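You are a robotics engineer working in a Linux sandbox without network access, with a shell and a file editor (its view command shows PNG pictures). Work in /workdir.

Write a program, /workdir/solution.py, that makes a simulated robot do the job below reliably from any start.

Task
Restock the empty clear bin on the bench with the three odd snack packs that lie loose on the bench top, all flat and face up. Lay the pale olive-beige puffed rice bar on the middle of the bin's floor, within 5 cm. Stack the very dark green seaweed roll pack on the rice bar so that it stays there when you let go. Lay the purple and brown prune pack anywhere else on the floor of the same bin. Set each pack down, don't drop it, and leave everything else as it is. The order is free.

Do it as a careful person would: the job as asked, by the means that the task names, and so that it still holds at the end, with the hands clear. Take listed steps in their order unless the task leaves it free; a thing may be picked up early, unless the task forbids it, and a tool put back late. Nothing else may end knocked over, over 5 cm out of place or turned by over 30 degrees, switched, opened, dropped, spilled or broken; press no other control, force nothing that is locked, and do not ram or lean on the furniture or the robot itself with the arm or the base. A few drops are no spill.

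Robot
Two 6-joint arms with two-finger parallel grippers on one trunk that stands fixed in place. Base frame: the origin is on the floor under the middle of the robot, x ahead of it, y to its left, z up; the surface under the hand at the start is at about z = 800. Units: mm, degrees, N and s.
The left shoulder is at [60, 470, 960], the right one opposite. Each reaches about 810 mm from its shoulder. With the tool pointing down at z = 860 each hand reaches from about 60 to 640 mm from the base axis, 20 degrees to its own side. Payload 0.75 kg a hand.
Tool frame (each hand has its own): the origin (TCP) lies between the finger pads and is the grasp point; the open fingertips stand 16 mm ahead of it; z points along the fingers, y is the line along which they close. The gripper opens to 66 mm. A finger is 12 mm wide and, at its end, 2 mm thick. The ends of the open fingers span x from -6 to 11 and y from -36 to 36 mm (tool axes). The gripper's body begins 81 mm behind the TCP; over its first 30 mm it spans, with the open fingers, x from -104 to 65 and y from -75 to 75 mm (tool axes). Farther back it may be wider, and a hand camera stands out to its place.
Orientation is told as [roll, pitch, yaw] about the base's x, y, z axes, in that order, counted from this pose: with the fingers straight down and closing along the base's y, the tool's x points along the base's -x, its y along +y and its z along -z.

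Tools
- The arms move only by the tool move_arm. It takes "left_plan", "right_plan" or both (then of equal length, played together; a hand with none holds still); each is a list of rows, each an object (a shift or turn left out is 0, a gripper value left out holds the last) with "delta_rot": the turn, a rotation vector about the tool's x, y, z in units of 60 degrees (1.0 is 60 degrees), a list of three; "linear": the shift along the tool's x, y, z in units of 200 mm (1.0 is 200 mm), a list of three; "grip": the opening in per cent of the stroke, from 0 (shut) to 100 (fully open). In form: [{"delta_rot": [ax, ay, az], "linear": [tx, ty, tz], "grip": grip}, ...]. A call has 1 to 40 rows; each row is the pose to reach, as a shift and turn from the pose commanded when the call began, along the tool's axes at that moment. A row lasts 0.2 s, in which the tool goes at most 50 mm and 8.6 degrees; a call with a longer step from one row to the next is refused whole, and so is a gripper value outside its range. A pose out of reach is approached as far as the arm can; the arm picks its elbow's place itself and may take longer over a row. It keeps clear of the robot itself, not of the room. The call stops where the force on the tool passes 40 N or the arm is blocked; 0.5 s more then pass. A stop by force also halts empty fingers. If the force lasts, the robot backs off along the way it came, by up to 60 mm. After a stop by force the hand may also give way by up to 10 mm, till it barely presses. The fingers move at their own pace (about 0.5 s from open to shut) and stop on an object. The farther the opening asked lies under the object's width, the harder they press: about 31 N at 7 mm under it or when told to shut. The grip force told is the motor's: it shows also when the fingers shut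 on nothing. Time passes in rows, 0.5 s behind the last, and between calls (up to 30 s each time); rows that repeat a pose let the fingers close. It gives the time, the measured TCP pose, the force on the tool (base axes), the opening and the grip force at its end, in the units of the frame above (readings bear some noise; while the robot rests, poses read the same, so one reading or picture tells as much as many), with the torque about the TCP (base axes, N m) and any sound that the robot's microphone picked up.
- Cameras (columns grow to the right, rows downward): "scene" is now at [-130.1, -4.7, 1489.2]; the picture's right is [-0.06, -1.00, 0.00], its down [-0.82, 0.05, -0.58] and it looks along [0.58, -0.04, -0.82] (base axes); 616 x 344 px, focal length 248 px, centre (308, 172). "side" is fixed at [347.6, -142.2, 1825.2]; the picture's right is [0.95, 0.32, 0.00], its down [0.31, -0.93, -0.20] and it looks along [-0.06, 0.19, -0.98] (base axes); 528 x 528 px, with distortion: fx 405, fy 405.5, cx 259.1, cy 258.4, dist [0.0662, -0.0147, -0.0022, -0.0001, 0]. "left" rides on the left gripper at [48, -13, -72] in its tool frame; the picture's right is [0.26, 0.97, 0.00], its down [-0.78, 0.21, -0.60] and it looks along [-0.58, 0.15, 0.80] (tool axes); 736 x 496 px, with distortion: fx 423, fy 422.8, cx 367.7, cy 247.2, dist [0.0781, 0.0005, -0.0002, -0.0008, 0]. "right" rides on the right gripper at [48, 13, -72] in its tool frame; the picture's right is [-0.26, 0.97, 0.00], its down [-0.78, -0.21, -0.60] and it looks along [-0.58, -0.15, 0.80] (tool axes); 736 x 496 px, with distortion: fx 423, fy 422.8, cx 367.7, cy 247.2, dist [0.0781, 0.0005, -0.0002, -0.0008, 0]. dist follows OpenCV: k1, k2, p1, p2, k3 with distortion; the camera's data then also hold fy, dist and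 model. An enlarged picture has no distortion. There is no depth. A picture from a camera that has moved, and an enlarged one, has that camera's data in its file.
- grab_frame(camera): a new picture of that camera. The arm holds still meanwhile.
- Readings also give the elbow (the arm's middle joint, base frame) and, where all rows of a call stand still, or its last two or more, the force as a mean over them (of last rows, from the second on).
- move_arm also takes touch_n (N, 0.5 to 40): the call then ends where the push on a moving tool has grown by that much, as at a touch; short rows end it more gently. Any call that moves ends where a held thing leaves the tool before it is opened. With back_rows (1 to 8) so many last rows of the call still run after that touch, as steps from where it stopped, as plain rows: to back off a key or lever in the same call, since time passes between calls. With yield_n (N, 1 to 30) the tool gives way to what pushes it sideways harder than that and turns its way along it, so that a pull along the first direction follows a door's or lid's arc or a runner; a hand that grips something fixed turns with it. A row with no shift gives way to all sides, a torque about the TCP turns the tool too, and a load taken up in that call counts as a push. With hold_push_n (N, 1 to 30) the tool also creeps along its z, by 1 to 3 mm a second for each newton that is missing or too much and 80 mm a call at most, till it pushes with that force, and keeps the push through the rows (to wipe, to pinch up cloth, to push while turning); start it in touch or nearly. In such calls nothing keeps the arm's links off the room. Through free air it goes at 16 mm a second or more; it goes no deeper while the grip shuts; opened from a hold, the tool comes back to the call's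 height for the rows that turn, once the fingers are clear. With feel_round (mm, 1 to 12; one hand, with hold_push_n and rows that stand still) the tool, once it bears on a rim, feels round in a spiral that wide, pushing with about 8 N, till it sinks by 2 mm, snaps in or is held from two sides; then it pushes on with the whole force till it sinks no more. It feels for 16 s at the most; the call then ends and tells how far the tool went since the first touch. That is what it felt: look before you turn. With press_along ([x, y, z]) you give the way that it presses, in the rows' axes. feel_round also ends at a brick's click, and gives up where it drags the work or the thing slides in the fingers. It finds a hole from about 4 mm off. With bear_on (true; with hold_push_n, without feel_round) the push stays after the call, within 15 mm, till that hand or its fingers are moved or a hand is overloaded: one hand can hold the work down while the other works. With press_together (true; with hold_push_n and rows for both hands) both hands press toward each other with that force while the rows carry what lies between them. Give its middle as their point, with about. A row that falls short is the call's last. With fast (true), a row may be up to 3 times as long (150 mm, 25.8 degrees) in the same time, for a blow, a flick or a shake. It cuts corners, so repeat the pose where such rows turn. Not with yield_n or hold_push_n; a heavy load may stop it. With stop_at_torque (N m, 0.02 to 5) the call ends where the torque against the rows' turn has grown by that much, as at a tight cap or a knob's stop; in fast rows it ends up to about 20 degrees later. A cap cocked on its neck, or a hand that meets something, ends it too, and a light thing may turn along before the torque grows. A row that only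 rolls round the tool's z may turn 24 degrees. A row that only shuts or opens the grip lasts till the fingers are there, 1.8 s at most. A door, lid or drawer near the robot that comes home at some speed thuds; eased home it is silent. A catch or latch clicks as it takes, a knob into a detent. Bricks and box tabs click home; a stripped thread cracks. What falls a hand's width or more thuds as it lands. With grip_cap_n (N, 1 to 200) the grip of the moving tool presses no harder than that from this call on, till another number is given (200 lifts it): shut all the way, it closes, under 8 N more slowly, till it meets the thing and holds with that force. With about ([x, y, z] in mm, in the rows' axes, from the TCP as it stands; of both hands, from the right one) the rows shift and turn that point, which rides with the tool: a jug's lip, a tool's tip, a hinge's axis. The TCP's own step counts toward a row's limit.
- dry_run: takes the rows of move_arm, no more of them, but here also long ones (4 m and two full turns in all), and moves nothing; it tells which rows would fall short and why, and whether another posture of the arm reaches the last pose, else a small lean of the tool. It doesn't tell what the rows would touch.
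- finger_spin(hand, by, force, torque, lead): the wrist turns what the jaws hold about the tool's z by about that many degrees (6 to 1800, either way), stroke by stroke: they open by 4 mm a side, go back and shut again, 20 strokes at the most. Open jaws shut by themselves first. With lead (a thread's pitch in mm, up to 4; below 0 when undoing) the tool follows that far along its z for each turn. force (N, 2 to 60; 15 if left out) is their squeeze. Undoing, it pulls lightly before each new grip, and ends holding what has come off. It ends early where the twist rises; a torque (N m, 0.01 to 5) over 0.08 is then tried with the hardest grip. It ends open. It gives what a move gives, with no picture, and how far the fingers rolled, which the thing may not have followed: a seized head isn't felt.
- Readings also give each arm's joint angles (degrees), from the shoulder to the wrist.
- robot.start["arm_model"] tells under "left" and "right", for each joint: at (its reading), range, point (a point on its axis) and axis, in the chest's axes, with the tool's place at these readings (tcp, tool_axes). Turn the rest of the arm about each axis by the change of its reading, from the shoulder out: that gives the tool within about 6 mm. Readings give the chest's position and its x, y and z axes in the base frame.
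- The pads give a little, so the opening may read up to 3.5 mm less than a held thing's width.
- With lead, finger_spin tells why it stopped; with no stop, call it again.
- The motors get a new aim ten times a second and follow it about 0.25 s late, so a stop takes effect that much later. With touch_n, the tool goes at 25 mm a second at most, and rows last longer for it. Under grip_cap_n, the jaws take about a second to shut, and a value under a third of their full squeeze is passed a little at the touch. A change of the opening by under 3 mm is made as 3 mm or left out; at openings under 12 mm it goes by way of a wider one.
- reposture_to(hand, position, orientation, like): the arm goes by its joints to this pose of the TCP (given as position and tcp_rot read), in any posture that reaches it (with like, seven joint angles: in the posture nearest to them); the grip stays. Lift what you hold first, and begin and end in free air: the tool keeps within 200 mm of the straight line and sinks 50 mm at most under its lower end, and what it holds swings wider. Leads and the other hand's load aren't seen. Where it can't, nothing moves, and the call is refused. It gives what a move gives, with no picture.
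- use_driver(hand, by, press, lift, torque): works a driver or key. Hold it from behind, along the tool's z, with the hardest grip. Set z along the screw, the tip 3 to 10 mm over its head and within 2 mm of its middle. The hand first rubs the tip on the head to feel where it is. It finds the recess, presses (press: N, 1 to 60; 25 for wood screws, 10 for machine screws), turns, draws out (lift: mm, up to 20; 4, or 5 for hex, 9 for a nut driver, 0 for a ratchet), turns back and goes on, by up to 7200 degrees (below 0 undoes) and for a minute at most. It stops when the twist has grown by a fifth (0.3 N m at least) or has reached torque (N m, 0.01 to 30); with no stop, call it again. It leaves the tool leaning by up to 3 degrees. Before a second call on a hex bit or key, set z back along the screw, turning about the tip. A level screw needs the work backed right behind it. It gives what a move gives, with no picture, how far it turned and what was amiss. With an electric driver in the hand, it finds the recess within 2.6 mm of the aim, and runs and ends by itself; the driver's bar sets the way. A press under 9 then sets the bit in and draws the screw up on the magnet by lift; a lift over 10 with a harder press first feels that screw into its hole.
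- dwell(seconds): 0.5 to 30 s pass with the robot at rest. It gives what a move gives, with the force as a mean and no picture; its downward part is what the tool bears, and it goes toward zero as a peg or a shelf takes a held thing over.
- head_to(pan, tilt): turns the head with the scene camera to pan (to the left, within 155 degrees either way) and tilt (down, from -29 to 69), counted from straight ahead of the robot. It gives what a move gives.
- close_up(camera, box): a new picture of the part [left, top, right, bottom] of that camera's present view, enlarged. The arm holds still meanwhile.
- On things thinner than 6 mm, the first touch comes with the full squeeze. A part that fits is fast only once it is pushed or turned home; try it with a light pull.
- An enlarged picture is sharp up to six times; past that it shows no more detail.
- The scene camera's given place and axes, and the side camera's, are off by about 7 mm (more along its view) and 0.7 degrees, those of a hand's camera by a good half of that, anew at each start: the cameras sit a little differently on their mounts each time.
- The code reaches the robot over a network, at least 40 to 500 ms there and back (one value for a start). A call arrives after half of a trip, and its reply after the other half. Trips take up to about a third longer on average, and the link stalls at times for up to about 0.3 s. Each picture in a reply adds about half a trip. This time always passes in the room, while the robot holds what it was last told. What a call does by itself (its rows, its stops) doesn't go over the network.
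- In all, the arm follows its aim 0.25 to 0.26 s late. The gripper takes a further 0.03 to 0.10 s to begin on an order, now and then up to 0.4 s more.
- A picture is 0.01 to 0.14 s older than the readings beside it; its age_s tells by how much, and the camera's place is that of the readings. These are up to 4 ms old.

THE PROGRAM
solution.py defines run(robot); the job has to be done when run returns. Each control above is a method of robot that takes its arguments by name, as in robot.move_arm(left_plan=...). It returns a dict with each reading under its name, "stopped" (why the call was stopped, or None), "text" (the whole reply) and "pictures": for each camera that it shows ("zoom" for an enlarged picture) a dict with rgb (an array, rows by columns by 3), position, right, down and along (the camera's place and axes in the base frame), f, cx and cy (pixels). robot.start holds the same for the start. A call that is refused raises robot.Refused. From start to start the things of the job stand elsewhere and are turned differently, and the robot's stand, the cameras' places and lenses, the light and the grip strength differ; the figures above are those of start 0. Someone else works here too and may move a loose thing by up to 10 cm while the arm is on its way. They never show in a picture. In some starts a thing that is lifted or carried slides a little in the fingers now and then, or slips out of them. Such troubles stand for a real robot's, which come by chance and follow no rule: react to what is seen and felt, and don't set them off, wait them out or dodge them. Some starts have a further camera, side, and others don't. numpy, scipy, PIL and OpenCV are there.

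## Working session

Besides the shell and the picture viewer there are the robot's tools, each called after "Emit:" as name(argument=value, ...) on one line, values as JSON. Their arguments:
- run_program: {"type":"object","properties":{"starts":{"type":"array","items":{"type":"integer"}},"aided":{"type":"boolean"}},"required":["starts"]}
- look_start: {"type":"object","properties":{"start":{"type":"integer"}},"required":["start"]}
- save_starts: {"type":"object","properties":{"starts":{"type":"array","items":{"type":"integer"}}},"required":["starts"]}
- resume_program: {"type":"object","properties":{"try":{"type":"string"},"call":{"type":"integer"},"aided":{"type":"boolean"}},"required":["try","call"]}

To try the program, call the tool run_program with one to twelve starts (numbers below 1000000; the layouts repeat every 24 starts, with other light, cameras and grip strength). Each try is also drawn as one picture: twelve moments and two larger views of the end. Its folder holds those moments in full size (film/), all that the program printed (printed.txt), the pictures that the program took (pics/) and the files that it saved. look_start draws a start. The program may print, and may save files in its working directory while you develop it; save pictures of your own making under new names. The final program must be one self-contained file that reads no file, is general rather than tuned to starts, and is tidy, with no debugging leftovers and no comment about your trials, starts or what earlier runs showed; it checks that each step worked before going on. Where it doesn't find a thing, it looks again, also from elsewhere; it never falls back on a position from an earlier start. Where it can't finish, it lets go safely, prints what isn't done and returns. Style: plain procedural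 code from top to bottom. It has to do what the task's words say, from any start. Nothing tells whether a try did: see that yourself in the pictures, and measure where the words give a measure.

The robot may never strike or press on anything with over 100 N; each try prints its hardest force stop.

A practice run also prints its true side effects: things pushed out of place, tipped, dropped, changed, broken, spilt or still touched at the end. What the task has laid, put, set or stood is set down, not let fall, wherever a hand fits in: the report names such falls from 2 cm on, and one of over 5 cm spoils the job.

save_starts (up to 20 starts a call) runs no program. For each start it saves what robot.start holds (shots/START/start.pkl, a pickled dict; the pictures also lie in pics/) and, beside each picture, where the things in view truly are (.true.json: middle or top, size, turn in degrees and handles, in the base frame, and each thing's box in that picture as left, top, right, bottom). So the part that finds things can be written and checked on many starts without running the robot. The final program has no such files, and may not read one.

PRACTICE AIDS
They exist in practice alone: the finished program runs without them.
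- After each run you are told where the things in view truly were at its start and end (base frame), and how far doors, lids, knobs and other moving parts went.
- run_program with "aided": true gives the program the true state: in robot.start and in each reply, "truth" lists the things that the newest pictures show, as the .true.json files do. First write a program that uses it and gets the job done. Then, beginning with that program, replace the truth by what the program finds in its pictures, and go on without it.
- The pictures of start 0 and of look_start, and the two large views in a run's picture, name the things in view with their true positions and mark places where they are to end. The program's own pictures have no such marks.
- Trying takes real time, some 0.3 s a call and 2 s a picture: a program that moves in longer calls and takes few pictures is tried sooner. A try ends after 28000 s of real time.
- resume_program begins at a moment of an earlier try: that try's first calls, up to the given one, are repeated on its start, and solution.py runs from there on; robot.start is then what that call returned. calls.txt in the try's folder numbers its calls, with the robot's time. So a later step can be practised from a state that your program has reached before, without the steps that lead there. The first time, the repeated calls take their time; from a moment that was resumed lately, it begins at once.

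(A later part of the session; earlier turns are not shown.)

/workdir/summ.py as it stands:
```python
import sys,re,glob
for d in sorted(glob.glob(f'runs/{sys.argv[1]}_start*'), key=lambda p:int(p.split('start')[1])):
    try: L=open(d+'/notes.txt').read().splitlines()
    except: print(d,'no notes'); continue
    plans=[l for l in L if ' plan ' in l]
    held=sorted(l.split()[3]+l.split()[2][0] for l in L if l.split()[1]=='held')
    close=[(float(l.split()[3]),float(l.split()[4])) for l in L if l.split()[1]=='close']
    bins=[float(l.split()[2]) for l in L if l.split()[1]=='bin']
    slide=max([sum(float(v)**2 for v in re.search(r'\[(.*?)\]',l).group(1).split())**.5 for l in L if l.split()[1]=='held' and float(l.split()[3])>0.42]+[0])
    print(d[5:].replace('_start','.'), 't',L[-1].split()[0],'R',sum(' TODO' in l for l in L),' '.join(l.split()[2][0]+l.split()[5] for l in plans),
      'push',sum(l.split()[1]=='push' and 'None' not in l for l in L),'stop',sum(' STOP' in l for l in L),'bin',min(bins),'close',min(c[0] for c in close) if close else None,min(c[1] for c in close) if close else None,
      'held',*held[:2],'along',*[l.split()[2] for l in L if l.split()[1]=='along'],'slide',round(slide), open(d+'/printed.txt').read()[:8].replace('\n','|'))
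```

Emit:
run_program(starts=[31,71,65,76,80,81,85,92], aided=true)

```text
start 31: the program ran to its end; ended at 371 s after 311 calls; force stops 1, the hardest at 40 N; side effects: none; picture: runs/024_start31/film.png
truly, at the start (base frame, mm): puffed rice bar middle [317.0, 325.0, 814.0], turned -27.0 degrees; egg yolk cake bin top [413.0, 115.0, 804.0], turned -77.0 degrees; seaweed roll pack middle [362.0, -144.0, 811.0], turned 129.0 degrees; prune pack middle [373.0, -266.0, 811.0], turned 14.0 degrees; egg yolk cake bin middle [412.0, 115.0, 862.0], turned -77.0 degrees; bayberry sachet middle [615.0, -137.0, 812.0], turned -86.0 degrees; egg cake pack middle [606.0, -238.0, 819.0], turned -93.0 degrees; print key middle [671.0, -11.0, 880.0], slid to -0.0 (shut 0.0, open 2.0); returns tray middle [650.0, -195.0, 815.0], turned -90.0 degrees; tare key middle [671.0, 31.0, 880.0], slid to -0.0 (shut 0.0, open 2.0); cracker key middle [671.0, 73.0, 880.0], slid to -0.0 (shut 0.0, open 2.0); bayberry key middle [671.0, 115.0, 880.0], slid to -0.0 (shut 0.0, open 2.0); egg cake key middle [671.0, 157.0, 880.0], slid to -0.0 (shut 0.0, open 2.0)
truly, at the end (base frame, mm): puffed rice bar middle [451.0, 107.0, 815.0]; egg yolk cake bin top [423.0, 109.0, 804.0], turned -76.0 degrees; seaweed roll pack middle [478.0, 115.0, 832.0]; prune pack middle [372.0, 94.0, 813.0]; bayberry sachet middle [617.0, 499.0, 880.0], turned 61.0 degrees; bayberry sachet middle [590.0, 388.0, 849.0], turned 173.0 degrees; bayberry sachet middle [639.0, 516.0, 897.0], turned -92.0 degrees; bayberry sachet middle [613.0, 484.0, 846.0], turned -149.0 degrees; bayberry sachet middle [603.0, 383.0, 825.0], turned -91.0 degrees; bayberry sachet middle [652.0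, 395.0, 888.0], turned 150.0 degrees; bayberry sachet middle [674.0, 500.0, 905.0], turned -74.0 degrees; bayberry sachet middle [651.0, 501.0, 858.0], turned 82.0 degrees; bayberry sachet middle [620.0, 502.0, 813.0], turned 68.0 degrees; paper bag middle [640.0, -450.0, 890.0]; bayberry sachet middle [654.0, 383.0, 848.0], turned 100.0 degrees; bayberry sachet middle [637.0, 401.0, 814.0], turned -144.0 degrees
truly, parts that move: print key slides from 0 (shut) to 2 (open) mm: -0 at the start, -0 to -0 on the way, -0 at the end; tare key slides from 0 (shut) to 2 (open) mm: -0 at the start, -0 to -0 on the way, -0 at the end; cracker key slides from 0 (shut) to 2 (open) mm: -0 at the start, -0 to -0 on the way, -0 at the end; bayberry key slides from 0 (shut) to 2 (open) mm: -0 at the start, -0 to -0 on the way, -0 at the end; egg cake key slides from 0 (shut) to 2 (open) mm: -0 at the start, -0 to -0 on the way, -0 at the end; top middle bench drawer slides from 0 (shut) to 400 (open) mm: 0 at the start, 0 to 0 on the way, 0 at the end; wafer key slides from 0 (shut) to 2 (open) mm: -0 at the start, -0 to -0 on the way, -0 at the end; ginger key slides from 0 (shut) to 2 (open) mm: -0 at the start, -0 to -0 on the way, -0 at the end
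Done: the three packs lie in the bin as asked.

start 71: the program ran to its end; ended at 357 s after 235 calls; force stops 0; side effects: none; picture: runs/024_start71/film.png
truly, at the start (base frame, mm): puffed rice bar middle [293.0, 360.0, 814.0], turned 70.0 degrees; egg yolk cake bin top [394.0, 114.0, 804.0], turned -93.0 degrees; seaweed roll pack middle [432.0, -130.0, 811.0], turned 37.0 degrees; prune pack middle [277.0, -291.0, 811.0], turned 114.0 degrees; egg yolk cake bin middle [393.0, 114.0, 862.0], turned -93.0 degrees; egg cake pack middle [556.0, -238.0, 819.0], turned -93.0 degrees; bayberry sachet middle [565.0, -137.0, 812.0], turned -86.0 degrees; returns tray middle [600.0, -195.0, 815.0], turned -90.0 degrees; print key middle [621.0, -11.0, 880.0], slid to -0.0 (shut 0.0, open 2.0); tare key middle [621.0, 31.0, 880.0], slid to -0.0 (shut 0.0, open 2.0); bayberry key middle [621.0, 115.0, 880.0], slid to -0.0 (shut 0.0, open 2.0); cracker key middle [621.0, 73.0, 880.0], slid to -0.0 (shut 0.0, open 2.0); egg cake key middle [621.0, 157.0, 880.0], slid to -0.0 (shut 0.0, open 2.0); ginger key middle [621.0, 199.0, 880.0], slid to -0.0 (shut 0.0, open 2.0); soda cracker pack middle [645.0, -240.0, 816.0], turned -88.0 degrees; wafer key middle [621.0, 241.0, 880.0], slid to -0.0 (shut 0.0, open 2.0)
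truly, at the end (base frame, mm): puffed rice bar middle [403.0, 135.0, 816.0]; egg yolk cake bin top [394.0, 114.0, 804.0], turned -93.0 degrees; seaweed roll pack middle [408.0, 134.0, 836.0]; prune pack middle [308.0, 125.0, 813.0]; bayberry sachet middle [567.0, 499.0, 880.0], turned 61.0 degrees; bayberry sachet middle [540.0, 388.0, 849.0], turned 173.0 degrees; bayberry sachet middle [589.0, 516.0, 897.0], turned -92.0 degrees; bayberry sachet middle [563.0, 484.0, 846.0], turned -149.0 degrees; bayberry sachet middle [602.0, 396.0, 888.0], turned 150.0 degrees; bayberry sachet middle [553.0, 383.0, 825.0], turned -91.0 degrees; bayberry sachet middle [624.0, 500.0, 905.0], turned -74.0 degrees; paper bag middle [590.0, -450.0, 890.0]; bayberry sachet middle [601.0, 501.0, 858.0], turned 82.0 degrees; bayberry sachet middle [569.0, 502.0, 813.0], turned 68.0 degrees; bayberry sachet middle [604.0, 383.0, 848.0], turned 100.0 degrees; bayberry sachet middle [644.0, 388.0, 909.0], turned -176.0 degrees
truly, parts that move: print key slides from 0 (shut) to 2 (open) mm: -0 at the start, -0 to -0 on the way, -0 at the end; tare key slides from 0 (shut) to 2 (open) mm: -0 at the start, -0 to -0 on the way, -0 at the end; bayberry key slides from 0 (shut) to 2 (open) mm: -0 at the start, -0 to -0 on the way, -0 at the end; cracker key slides from 0 (shut) to 2 (open) mm: -0 at the start, -0 to -0 on the way, -0 at the end; egg cake key slides from 0 (shut) to 2 (open) mm: -0 at the start, -0 to -0 on the way, -0 at the end; ginger key slides from 0 (shut) to 2 (open) mm: -0 at the start, -0 to -0 on the way, -0 at the end; wafer key slides from 0 (shut) to 2 (open) mm: -0 at the start, -0 to -0 on the way, -0 at the end; top middle bench drawer slides from 0 (shut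) to 400 (open) mm: 0 at the start, 0 to 0 on the way, 0 at the end
Done: the three packs lie in the bin as asked.

start 65: the program ran to its end; ended at 307 s after 241 calls; force stops 1, the hardest at 40 N; side effects: none; picture: runs/024_start65/film.png
truly, at the start (base frame, mm): puffed rice bar middle [386.0, 235.0, 814.0], turned -59.0 degrees; egg yolk cake bin top [450.0, 50.0, 804.0], turned -90.0 degrees; seaweed roll pack middle [464.0, -261.0, 811.0], turned 99.0 degrees; prune pack middle [351.0, -246.0, 811.0], turned 17.0 degrees; egg yolk cake bin middle [449.0, 50.0, 862.0], turned -90.0 degrees; bayberry key middle [671.0, 115.0, 880.0], slid to -0.0 (shut 0.0, open 2.0); cracker key middle [671.0, 73.0, 880.0], slid to -0.0 (shut 0.0, open 2.0); egg cake key middle [671.0, 157.0, 880.0], slid to -0.0 (shut 0.0, open 2.0); tare key middle [671.0, 31.0, 880.0], slid to -0.0 (shut 0.0, open 2.0); ginger key middle [671.0, 199.0, 880.0], slid to -0.0 (shut 0.0, open 2.0); print key middle [671.0, -11.0, 880.0], slid to -0.0 (shut 0.0, open 2.0); wafer key middle [671.0, 241.0, 880.0], slid to -0.0 (shut 0.0, open 2.0); egg cake pack middle [606.0, -238.0, 819.0], turned -93.0 degrees; bayberry sachet middle [615.0, -137.0, 812.0], turned -86.0 degrees; bayberry sachet middle [590.0, 388.0, 849.0], turned 173.0 degrees; returns tray middle [650.0, -195.0, 815.0], turned -90.0 degrees
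truly, at the end (base frame, mm): puffed rice bar middle [477.0, 50.0, 815.0]; egg yolk cake bin top [450.0, 50.0, 804.0], turned -90.0 degrees; seaweed roll pack middle [455.0, 43.0, 832.0]; prune pack middle [377.0, 60.0, 813.0]; bayberry sachet middle [617.0, 499.0, 880.0], turned 61.0 degrees; bayberry sachet middle [590.0, 388.0, 849.0], turned 173.0 degrees; bayberry sachet middle [639.0, 516.0, 897.0], turned -92.0 degrees; bayberry sachet middle [613.0, 484.0, 846.0], turned -149.0 degrees; bayberry sachet middle [603.0, 383.0, 825.0], turned -91.0 degrees; bayberry sachet middle [652.0, 395.0, 888.0], turned 150.0 degrees; bayberry sachet middle [674.0, 500.0, 905.0], turned -74.0 degrees; bayberry sachet middle [651.0, 501.0, 858.0], turned 82.0 degrees; paper bag middle [640.0, -450.0, 890.0]; bayberry sachet middle [654.0, 383.0, 848.0], turned 100.0 degrees; bayberry sachet middle [694.0, 388.0, 909.0], turned -176.0 degrees; bayberry sachet middle [707.0, 517.0, 905.0], turned 88.0 degrees
truly, parts that move: bayberry key slides from 0 (shut) to 2 (open) mm: -0 at the start, -0 to -0 on the way, -0 at the end; cracker key slides from 0 (shut) to 2 (open) mm: -0 at the start, -0 to -0 on the way, -0 at the end; egg cake key slides from 0 (shut) to 2 (open) mm: -0 at the start, -0 to -0 on the way, -0 at the end; tare key slides from 0 (shut) to 2 (open) mm: -0 at the start, -0 to -0 on the way, -0 at the end; ginger key slides from 0 (shut) to 2 (open) mm: -0 at the start, -0 to -0 on the way, -0 at the end; print key slides from 0 (shut) to 2 (open) mm: -0 at the start, -0 to -0 on the way, -0 at the end; wafer key slides from 0 (shut) to 2 (open) mm: -0 at the start, -0 to -0 on the way, -0 at the end; top middle bench drawer slides from 0 (shut) to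 400 (open) mm: 0 at the start, 0 to 0 on the way, 0 at the end
Done: the three packs lie in the bin as asked.

start 76: the program ran to its end; ended at 239 s after 191 calls; force stops 0; side effects: none; picture: runs/024_start76/film.png
truly, at the start (base frame, mm): puffed rice bar middle [265.0, 198.0, 814.0], turned 122.0 degrees; egg yolk cake bin top [369.0, 0.0, 804.0], turned -89.0 degrees; seaweed roll pack middle [426.0, -338.0, 811.0], turned -133.0 degrees; prune pack middle [296.0, -310.0, 811.0], turned -123.0 degrees; egg yolk cake bin middle [368.0, 0.0, 862.0], turned -89.0 degrees; egg cake key middle [621.0, 57.0, 880.0], slid to -0.0 (shut 0.0, open 2.0); bayberry key middle [621.0, 15.0, 880.0], slid to -0.0 (shut 0.0, open 2.0); ginger key middle [621.0, 99.0, 880.0], slid to -0.0 (shut 0.0, open 2.0); cracker key middle [621.0, -27.0, 880.0], slid to -0.0 (shut 0.0, open 2.0); wafer key middle [621.0, 141.0, 880.0], slid to -0.0 (shut 0.0, open 2.0); tare key middle [621.0, -69.0, 880.0], slid to -0.0 (shut 0.0, open 2.0); print key middle [621.0, -111.0, 880.0], slid to -0.0 (shut 0.0, open 2.0); egg cake pack middle [556.0, -338.0, 819.0], turned -93.0 degrees; bayberry sachet middle [540.0, 288.0, 849.0], turned 173.0 degrees; bayberry sachet middle [553.0, 283.0, 825.0], turned -91.0 degrees; paper bag middle [590.0, -550.0, 890.0]
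truly, at the end (base frame, mm): puffed rice bar middle [389.0, 12.0, 816.0]; egg yolk cake bin top [369.0, 0.0, 804.0], turned -89.0 degrees; seaweed roll pack middle [407.0, -1.0, 835.0]; prune pack middle [287.0, -15.0, 813.0]; bayberry sachet middle [567.0, 399.0, 880.0], turned 61.0 degrees; bayberry sachet middle [589.0, 416.0, 897.0], turned -92.0 degrees; bayberry sachet middle [563.0, 384.0, 846.0], turned -149.0 degrees; bayberry sachet middle [624.0, 400.0, 905.0], turned -74.0 degrees; bayberry sachet middle [540.0, 288.0, 849.0], turned 173.0 degrees; bayberry sachet middle [601.0, 401.0, 858.0], turned 82.0 degrees; bayberry sachet middle [569.0, 402.0, 813.0], turned 68.0 degrees; paper bag middle [590.0, -550.0, 890.0]; bayberry sachet middle [602.0, 296.0, 888.0], turned 150.0 degrees; bayberry sachet middle [657.0, 417.0, 905.0], turned 88.0 degrees; egg cake pack middle [556.0, -338.0, 819.0], turned -93.0 degrees; bayberry sachet middle [553.0, 283.0, 825.0], turned -91.0 degrees
truly, parts that move: egg cake key slides from 0 (shut) to 2 (open) mm: -0 at the start, -0 to -0 on the way, -0 at the end; bayberry key slides from 0 (shut) to 2 (open) mm: -0 at the start, -0 to -0 on the way, -0 at the end; ginger key slides from 0 (shut) to 2 (open) mm: -0 at the start, -0 to -0 on the way, -0 at the end; cracker key slides from 0 (shut) to 2 (open) mm: -0 at the start, -0 to -0 on the way, -0 at the end; wafer key slides from 0 (shut) to 2 (open) mm: -0 at the start, -0 to -0 on the way, -0 at the end; tare key slides from 0 (shut) to 2 (open) mm: -0 at the start, -0 to -0 on the way, -0 at the end; print key slides from 0 (shut) to 2 (open) mm: -0 at the start, -0 to -0 on the way, -0 at the end; top middle bench drawer slides from 0 (shut) to 400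 (open) mm: 0 at the start, 0 to 0 on the way, 0 at the end
Done: the three packs lie in the bin as asked.

start 80: the program ran to its end; ended at 385 s after 301 calls; force stops 2, the hardest at 40 N; side effects: none; picture: runs/024_start80/film.png
truly, at the start (base frame, mm): puffed rice bar middle [333.0, 173.0, 814.0], turned 165.0 degrees; egg yolk cake bin top [400.0, 0.0, 804.0], turned -90.0 degrees; seaweed roll pack middle [310.0, -184.0, 811.0], turned -65.0 degrees; prune pack middle [326.0, -314.0, 811.0], turned -177.0 degrees; egg yolk cake bin middle [398.0, 0.0, 862.0], turned -90.0 degrees; bayberry key middle [621.0, 65.0, 880.0], slid to -0.0 (shut 0.0, open 2.0); egg cake pack middle [556.0, -288.0, 819.0], turned -93.0 degrees; cracker key middle [621.0, 23.0, 880.0], slid to -0.0 (shut 0.0, open 2.0); egg cake key middle [621.0, 107.0, 880.0], slid to -0.0 (shut 0.0, open 2.0); bayberry sachet middle [565.0, -187.0, 812.0], turned -86.0 degrees; tare key middle [621.0, -19.0, 880.0], slid to -0.0 (shut 0.0, open 2.0); ginger key middle [621.0, 149.0, 880.0], slid to -0.0 (shut 0.0, open 2.0); print key middle [621.0, -61.0, 880.0], slid to -0.0 (shut 0.0, open 2.0); wafer key middle [621.0, 191.0, 880.0], slid to -0.0 (shut 0.0, open 2.0); returns tray middle [600.0, -245.0, 815.0], turned -90.0 degrees; soda cracker pack middle [645.0, -290.0, 816.0], turned -88.0 degrees
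truly, at the end (base frame, mm): puffed rice bar middle [382.0, 0.0, 816.0]; egg yolk cake bin top [400.0, 0.0, 804.0], turned -90.0 degrees; seaweed roll pack middle [385.0, 6.0, 835.0]; prune pack middle [483.0, 17.0, 813.0]; bayberry sachet middle [567.0, 449.0, 880.0], turned 61.0 degrees; bayberry sachet middle [589.0, 466.0, 897.0], turned -92.0 degrees; bayberry sachet middle [563.0, 434.0, 846.0], turned -149.0 degrees; bayberry sachet middle [540.0, 338.0, 849.0], turned 173.0 degrees; bayberry sachet middle [624.0, 450.0, 905.0], turned -74.0 degrees; bayberry sachet middle [601.0, 451.0, 858.0], turned 82.0 degrees; bayberry sachet middle [570.0, 452.0, 813.0], turned 68.0 degrees; bayberry sachet middle [602.0, 345.0, 888.0], turned 150.0 degrees; paper bag middle [590.0, -500.0, 890.0]; bayberry sachet middle [553.0, 333.0, 825.0], turned -91.0 degrees; bayberry sachet middle [657.0, 467.0, 905.0], turned 88.0 degrees; bayberry sachet middle [610.0, 452.0, 824.0], turned -93.0 degrees
truly, parts that move: bayberry key slides from 0 (shut) to 2 (open) mm: -0 at the start, -0 to -0 on the way, -0 at the end; cracker key slides from 0 (shut) to 2 (open) mm: -0 at the start, -0 to -0 on the way, -0 at the end; egg cake key slides from 0 (shut) to 2 (open) mm: -0 at the start, -0 to -0 on the way, -0 at the end; tare key slides from 0 (shut) to 2 (open) mm: -0 at the start, -0 to -0 on the way, -0 at the end; ginger key slides from 0 (shut) to 2 (open) mm: -0 at the start, -0 to -0 on the way, -0 at the end; print key slides from 0 (shut) to 2 (open) mm: -0 at the start, -0 to -0 on the way, -0 at the end; wafer key slides from 0 (shut) to 2 (open) mm: -0 at the start, -0 to -0 on the way, -0 at the end; top middle bench drawer slides from 0 (shut) to 400 (open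) mm: 0 at the start, 0 to 0 on the way, 0 at the end
Done: the three packs lie in the bin as asked.

start 81: the program ran to its end; ended at 349 s after 218 calls; force stops 0; side effects: none; picture: runs/024_start81/film.png
truly, at the start (base frame, mm): puffed rice bar middle [329.0, 244.0, 814.0], turned -89.0 degrees; egg yolk cake bin top [400.0, 0.0, 804.0], turned -90.0 degrees; seaweed roll pack middle [376.0, -345.0, 811.0], turned -62.0 degrees; prune pack middle [313.0, -185.0, 811.0], turned 45.0 degrees; egg yolk cake bin middle [398.0, 0.0, 862.0], turned -90.0 degrees; bayberry key middle [621.0, 65.0, 880.0], slid to -0.0 (shut 0.0, open 2.0); egg cake key middle [621.0, 107.0, 880.0], slid to -0.0 (shut 0.0, open 2.0); cracker key middle [621.0, 23.0, 880.0], slid to -0.0 (shut 0.0, open 2.0); ginger key middle [621.0, 149.0, 880.0], slid to -0.0 (shut 0.0, open 2.0); tare key middle [621.0, -19.0, 880.0], slid to -0.0 (shut 0.0, open 2.0); wafer key middle [621.0, 191.0, 880.0], slid to -0.0 (shut 0.0, open 2.0); print key middle [621.0, -61.0, 880.0], slid to -0.0 (shut 0.0, open 2.0); egg cake pack middle [556.0, -288.0, 819.0], turned -93.0 degrees; bayberry sachet middle [540.0, 338.0, 849.0], turned 173.0 degrees; bayberry sachet middle [565.0, -187.0, 812.0], turned -86.0 degrees; bayberry sachet middle [553.0, 333.0, 825.0], turned -91.0 degrees
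truly, at the end (base frame, mm): puffed rice bar middle [430.0, 4.0, 815.0]; egg yolk cake bin top [400.0, 0.0, 804.0], turned -90.0 degrees; seaweed roll pack middle [433.0, 6.0, 836.0]; prune pack middle [333.0, 2.0, 813.0]; bayberry sachet middle [567.0, 449.0, 880.0], turned 61.0 degrees; bayberry sachet middle [589.0, 466.0, 897.0], turned -92.0 degrees; bayberry sachet middle [563.0, 434.0, 846.0], turned -149.0 degrees; bayberry sachet middle [540.0, 338.0, 849.0], turned 173.0 degrees; bayberry sachet middle [624.0, 450.0, 905.0], turned -74.0 degrees; bayberry sachet middle [601.0, 451.0, 858.0], turned 82.0 degrees; paper bag middle [590.0, -500.0, 890.0]; bayberry sachet middle [570.0, 452.0, 813.0], turned 68.0 degrees; bayberry sachet middle [602.0, 345.0, 888.0], turned 150.0 degrees; bayberry sachet middle [553.0, 333.0, 825.0], turned -91.0 degrees; bayberry sachet middle [657.0, 467.0, 905.0], turned 88.0 degrees; bayberry sachet middle [610.0, 452.0, 824.0], turned -93.0 degrees
truly, parts that move: bayberry key slides from 0 (shut) to 2 (open) mm: -0 at the start, -0 to -0 on the way, -0 at the end; egg cake key slides from 0 (shut) to 2 (open) mm: -0 at the start, -0 to -0 on the way, -0 at the end; cracker key slides from 0 (shut) to 2 (open) mm: -0 at the start, -0 to -0 on the way, -0 at the end; ginger key slides from 0 (shut) to 2 (open) mm: -0 at the start, -0 to -0 on the way, -0 at the end; tare key slides from 0 (shut) to 2 (open) mm: -0 at the start, -0 to -0 on the way, -0 at the end; wafer key slides from 0 (shut) to 2 (open) mm: -0 at the start, -0 to -0 on the way, -0 at the end; print key slides from 0 (shut) to 2 (open) mm: -0 at the start, -0 to -0 on the way, -0 at the end; top middle bench drawer slides from 0 (shut) to 400 (open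) mm: 0 at the start, 0 to 0 on the way, 0 at the end
Done: the three packs lie in the bin as asked.

start 85: the program ran to its end; ended at 373 s after 226 calls; force stops 0; side effects: none; picture: runs/024_start85/film.png
truly, at the start (base frame, mm): puffed rice bar middle [512.0, 241.0, 814.0], turned 7.0 degrees; egg yolk cake bin top [419.0, 68.0, 804.0], turned 85.0 degrees; seaweed roll pack middle [480.0, -207.0, 811.0], turned -73.0 degrees; prune pack middle [348.0, -184.0, 811.0], turned -136.0 degrees; egg yolk cake bin middle [421.0, 68.0, 862.0], turned 85.0 degrees; egg cake pack middle [606.0, -238.0, 819.0], turned -93.0 degrees; bayberry sachet middle [615.0, -137.0, 812.0], turned -86.0 degrees; returns tray middle [650.0, -195.0, 815.0], turned -90.0 degrees; bayberry key middle [671.0, 115.0, 880.0], slid to -0.0 (shut 0.0, open 2.0); cracker key middle [671.0, 73.0, 880.0], slid to -0.0 (shut 0.0, open 2.0); egg cake key middle [671.0, 157.0, 880.0], slid to -0.0 (shut 0.0, open 2.0); tare key middle [671.0, 31.0, 880.0], slid to -0.0 (shut 0.0, open 2.0); paper bag middle [640.0, -450.0, 890.0]; soda cracker pack middle [695.0, -240.0, 816.0], turned -88.0 degrees; ginger key middle [671.0, 199.0, 880.0], slid to -0.0 (shut 0.0, open 2.0); print key middle [671.0, -11.0, 880.0], slid to -0.0 (shut 0.0, open 2.0)
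truly, at the end (base frame, mm): puffed rice bar middle [451.0, 81.0, 816.0]; egg yolk cake bin top [419.0, 68.0, 804.0], turned 85.0 degrees; seaweed roll pack middle [441.0, 71.0, 836.0]; prune pack middle [349.0, 96.0, 813.0]; bayberry sachet middle [617.0, 499.0, 880.0], turned 61.0 degrees; bayberry sachet middle [590.0, 388.0, 849.0], turned 173.0 degrees; bayberry sachet middle [639.0, 516.0, 897.0], turned -92.0 degrees; bayberry sachet middle [613.0, 484.0, 846.0], turned -149.0 degrees; bayberry sachet middle [603.0, 383.0, 825.0], turned -91.0 degrees; bayberry sachet middle [652.0, 396.0, 888.0], turned 150.0 degrees; bayberry sachet middle [674.0, 500.0, 905.0], turned -74.0 degrees; bayberry sachet middle [620.0, 502.0, 813.0], turned 68.0 degrees; bayberry sachet middle [651.0, 501.0, 858.0], turned 82.0 degrees; paper bag middle [640.0, -450.0, 890.0]; bayberry sachet middle [654.0, 383.0, 848.0], turned 100.0 degrees; bayberry sachet middle [637.0, 401.0, 814.0], turned -144.0 degrees
truly, parts that move: bayberry key slides from 0 (shut) to 2 (open) mm: -0 at the start, -0 to -0 on the way, -0 at the end; cracker key slides from 0 (shut) to 2 (open) mm: -0 at the start, -0 to -0 on the way, -0 at the end; egg cake key slides from 0 (shut) to 2 (open) mm: -0 at the start, -0 to -0 on the way, -0 at the end; tare key slides from 0 (shut) to 2 (open) mm: -0 at the start, -0 to -0 on the way, -0 at the end; ginger key slides from 0 (shut) to 2 (open) mm: -0 at the start, -0 to -0 on the way, -0 at the end; print key slides from 0 (shut) to 2 (open) mm: -0 at the start, -0 to -0 on the way, -0 at the end; wafer key slides from 0 (shut) to 2 (open) mm: -0 at the start, -0 to -0 on the way, -0 at the end; top middle bench drawer slides from 0 (shut) to 400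 (open) mm: 0 at the start, 0 to 0 on the way, 0 at the end
Done: the three packs lie in the bin as asked.

start 92: the program ran to its end; ended at 283 s after 204 calls; force stops 0; side effects: none; picture: runs/024_start92/film.png
truly, at the start (base frame, mm): puffed rice bar middle [316.0, 235.0, 814.0], turned 82.0 degrees; egg yolk cake bin top [450.0, -50.0, 804.0], turned -90.0 degrees; seaweed roll pack middle [464.0, -306.0, 811.0], turned -46.0 degrees; prune pack middle [327.0, -220.0, 811.0], turned -23.0 degrees; egg yolk cake bin middle [448.0, -50.0, 862.0], turned -90.0 degrees; egg cake pack middle [606.0, -338.0, 819.0], turned -93.0 degrees; ginger key middle [671.0, 99.0, 880.0], slid to -0.0 (shut 0.0, open 2.0); egg cake key middle [671.0, 57.0, 880.0], slid to -0.0 (shut 0.0, open 2.0); bayberry sachet middle [590.0, 288.0, 849.0], turned 173.0 degrees; wafer key middle [671.0, 141.0, 880.0], slid to -0.0 (shut 0.0, open 2.0); bayberry sachet middle [615.0, -237.0, 812.0], turned -86.0 degrees; bayberry key middle [671.0, 15.0, 880.0], slid to -0.0 (shut 0.0, open 2.0); cracker key middle [671.0, -27.0, 880.0], slid to -0.0 (shut 0.0, open 2.0); bayberry sachet middle [603.0, 283.0, 825.0], turned -91.0 degrees; returns tray middle [650.0, -295.0, 815.0], turned -90.0 degrees; bayberry sachet middle [652.0, 296.0, 888.0], turned 150.0 degrees
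truly, at the end (base frame, mm): puffed rice bar middle [432.0, -63.0, 816.0]; egg yolk cake bin top [454.0, -54.0, 804.0], turned -91.0 degrees; seaweed roll pack middle [435.0, -58.0, 836.0]; prune pack middle [550.0, -36.0, 813.0]; bayberry sachet middle [617.0, 399.0, 880.0], turned 61.0 degrees; bayberry sachet middle [639.0, 416.0, 897.0], turned -92.0 degrees; bayberry sachet middle [613.0, 384.0, 846.0], turned -149.0 degrees; bayberry sachet middle [590.0, 288.0, 849.0], turned 173.0 degrees; bayberry sachet middle [674.0, 400.0, 905.0], turned -74.0 degrees; paper bag middle [640.0, -550.0, 890.0]; bayberry sachet middle [603.0, 283.0, 825.0], turned -91.0 degrees; bayberry sachet middle [652.0, 296.0, 888.0], turned 150.0 degrees; egg cake pack middle [606.0, -338.0, 819.0], turned -93.0 degrees; bayberry sachet middle [707.0, 417.0, 905.0], turned 88.0 degrees
truly, parts that move: ginger key slides from 0 (shut) to 2 (open) mm: -0 at the start, -0 to -0 on the way, -0 at the end; egg cake key slides from 0 (shut) to 2 (open) mm: -0 at the start, -0 to -0 on the way, -0 at the end; wafer key slides from 0 (shut) to 2 (open) mm: -0 at the start, -0 to -0 on the way, -0 at the end; bayberry key slides from 0 (shut) to 2 (open) mm: -0 at the start, -0 to -0 on the way, -0 at the end; cracker key slides from 0 (shut) to 2 (open) mm: -0 at the start, -0 to -0 on the way, -0 at the end; print key slides from 0 (shut) to 2 (open) mm: -0 at the start, -0 to -0 on the way, -0 at the end; tare key slides from 0 (shut) to 2 (open) mm: -0 at the start, -0 to -0 on the way, -0 at the end; top middle bench drawer slides from 0 (shut) to 400 (open) mm: 0 at the start, 0 to 0 on the way, 0 at the end
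Done: the three packs lie in the bin as asked.
```

```bash
cd /workdir; python summ.py 024; python ends.py 024; for s in 31 65 76; do echo == $s; tac runs/024_start$s/notes.txt | awk '{print} /plan seaweed/{exit}' | tac | grep -vE " (slant|bin|TODO|scene prune) " | sed -e "s/'prune'.*'rice/'rice/; s/stopped in row . (.... hand): //; s/; the commanded pose is now the measured one//; s/(the readings are from after the stop)//" | cut -c1-140; done; grep STOP runs/024_start*/notes.txt | sed -e "s/stopped in row . (.... hand): //; s/; the commanded pose is now the measured one//; s/(the readings are from after the stop)//" | cut -c1-170
```

```text
024.31 t 367 R 10 r0.07 r0.11 p0.27 s0.26 s0.16 s0.57 s0.78 push 0 stop 1 bin 0.95 close 0.06 0.0 held 0.47s 0.49s along slide 12 Done: th
024.65 t 303 R 5 r0.36 r1.12 p0.12 s0.2 s0.2 push 0 stop 1 bin 0.98 close 0.29 0.72 held 0.36s 0.48s along slide 13 Done: th
024.71 t 349 R 5 r0.04 p0.19 p0.2 s0.08 push 0 stop 0 bin 0.93 close 0.36 0.72 held 0.27p 0.48p along slide 5 Done: th
024.76 t 237 R 5 r0.22 r0.13 p0.1 s0.05 push 0 stop 0 bin 0.94 close 0.17 0.42 held 0.44p 0.47p along slide 5 Done: th
024.80 t 381 R 8 r0.49 r0.19 p0.13 p0.14 p0.17 p0.21 s0.05 push 0 stop 3 bin 0.89 close 0.24 0.04 held 0.25p 0.64r along slide 4 Done: th
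024.81 t 341 R 5 r0.04 p0.28 p0.09 s0.04 push 0 stop 0 bin 0.91 close 0.32 0.83 held 0.48s 0.49s along slide 8 Done: th
024.85 t 364 R 5 r0.49 r0.12 p0.14 s0.09 push 0 stop 0 bin 0.94 close 0.36 0.71 held 0.52s 0.53s along slide 4 Done: th
024.92 t 276 R 4 r0.02 p0.55 s0.02 p0.69 push 0 stop 0 bin 0.94 close 0.33 0.84 held 0.44p 0.49p along slide 5 Done: th
024.31 t367 est [ 8. -4.] tilt 3 dyaw -74 mid 13 | true [  2. -28.] z 832 mid 28
024.65 t303 est [-7. 19.] tilt 14 dyaw -66 mid 22 | true [-8. 22.] z 832 mid 27
024.71 t349 est [-4. -3.] tilt 5 dyaw -48 mid 26 | true [-2. -5.] z 836 mid 23
024.76 t237 est [19.  7.] tilt 5 dyaw 17 mid 21 | true [20.  9.] z 835 mid 23
024.80 t381 est [ 3. -4.] tilt 6 dyaw 56 mid 24 | true [ 4. -5.] z 835 mid 18
024.81 t341 est [1. 4.] tilt 1 dyaw -37 mid 27 | true [-0.  4.] z 836 mid 30
024.85 t364 est [-11.   6.] tilt 6 dyaw -17 mid 35 | true [-13.   6.] z 836 mid 35
024.92 t196 est [-3.  4.] tilt 5 dyaw 16 mid 29 | true [-3.  4.] z 836 mid 23
024.92 t276 est [1. 6.] tilt 6 dyaw 16 mid 33 | true [-3.  5.] z 836 mid 24
== 31
351 plan seaweed stack risk 0.78 0.82 0.73 ('left', 40, 0) [11. -8.] 40 12
358 close seaweed 0.29 0.51 0.78 [ 8. 13.1 -1.9 8.8 6.1] #81
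360 STOP left the force on the tool passed its limit at 40 N  [435. 76. 911. -5. 40. 45.] [12.0, -21.6, 4.4]
367 scene seaweed 0.36 0.56 1.00 dz 3 [ 453.1 106.7 815. -139.8 10.4] T(478, 115, 832) #83
367 scene rice 0.46 0.71 0.97 dz 3 [425.5 112.7 818. 102.7 8. ] T(451, 107, 815) #85
367 packs {'rice': ([426., 113., 818., 103., 8.]), 'seaweed': ([428., 122., 836., 29., 3.])} #86
== 65
273 plan seaweed stack risk 0.2 0.23 0.04 ('right', 40, 180) [20. 2.] 40 14
279 held seaweed 0.80 [ 1. -0. -1.] 0.4 T(461, 46, 937) inhand [27. -2. 24.] est [-0. -4. 18.] #48
283 held seaweed 0.79 [-1. 0. 3.] 0.4 T(463, 46, 862) inhand [27. -4. 25.] est [-2. -4. 21.] #49
294 down [-1.3 -0.5 -0.2 0.1 -0.1 0. ] [-3.8, -7.0, 3.4] T(453, 41, 832)
303 scene seaweed 0.47 0.88 1.00 dz 8 [ 462.2 45.6 815. -158.6 13.7] T(455, 43, 832) #51
303 scene rice 0.40 1.00 0.57 dz 7 [463.1 49.9 818. 86.5 3. ] T(477, 50, 815) #53
303 packs {'seaweed': ([ 444., 44., 836., -159., 14.]), 'rice': ([463., 50., 818., 87., 3.])} #54
== 76
162 plan seaweed stack risk 0.05 0.05 0.02 ('right', 20, 180) [18. 11.] 20 136
175 close rice 0.43 0.93 0.63 [10.7 -7. 0.5 -3.7 0.7] #37
182 close rice 0.40 0.90 0.71 [-9.5 4.8 -4.9 1.7 4.1] #38
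182 drift right [14.4 0.6 -3.7 0.9 0. ]
190 close seaweed 0.54 1.00 0.68 [-2.6 1.4 7.3 2.5 1.6] #39
193 close seaweed 0.46 1.00 0.76 [-1.3 5. -4.8 -0.3 0.6] #40
197 close seaweed 0.41 0.85 0.87 [ 2. 7.1 -1.1 -0.5 -1.4] #41
197 drift right [12.5 14.1 -2.3 2.6 0. ]
203 at grasp [0.3 0.2 0.5 0.1 0.2 0.1] [-13.7, -4.6, 6.5]
206 shut 36.5 1.4 [ 1.6 0.9 -0.2 -0.2 0.1 -0.5]
212 held seaweed 0.64 [1. 0. 2.] 0.7 T(423, -334, 957) inhand [ 7. -1. 5.] est [3. 0. 9.] #42
216 held seaweed 0.51 [-5. 1. 2.] 0.6 T(389, -15, 971) inhand [7. 2. 1.] est [-2. 1. 9.] #43
216 scene rice 0.58 0.96 1.00 dz 5 [382. 4.9 818. -61.2 2.1] T(389, 12, 816) #45
222 held seaweed 0.50 [-5. 1. 2.] 0.9 T(405, 0, 888) inhand [7. 0. 2.] est [-2. 1. 9.] #46
226 down [ 0.1 -0.6 2.5 0.1 0.2 -0.2] [6.9, 7.3, 4.1] T(405, -2, 847)
237 scene seaweed 0.61 0.85 1.00 dz 7 [415. -7.8 815. -44.3 5.1] T(407, -1, 835) #48
237 scene rice 0.47 0.93 0.63 dz 5 [382.2 4.8 818. -61.1 1.1] T(389, 12, 816) #50
237 packs {'seaweed': ([397., -8., 837., -44., 5.]), 'rice': ([382., 5., 818., -61., 1.])} #51
runs/024_start31/notes.txt:360 STOP left the force on the tool passed its limit at 40 N  [435. 76. 911. -5. 40. 45.] [12.0, -21.6, 4.4]
runs/024_start65/notes.txt:47 STOP left the force on the tool passed its limit at 40 N  [ 348. 221. 822. 1. 40. -154.] [0.0, 2.0, 6.3]
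runs/024_start80/notes.txt:191 STOP right stopped in row 2 (right hand): the force on the tool passed its limit at 40 N  [ 322. -311. 820. 1. 40. 3.] [-1.8, -1.8, 4.8]
runs/024_start80/notes.txt:227 STOP right stopped in row 2 (right hand): the force on the tool passed its limit at 40 N  [ 347. -312. 820. 1. 41. 6.] [-4.7, -0.2, 3.6]
runs/024_start80/notes.txt:348 STOP right stopped in row 5 (right hand): the held thing left the tool [ 303. -188. 816. 1. 30. 118.] [3.1, 1.5, 0.0]
```

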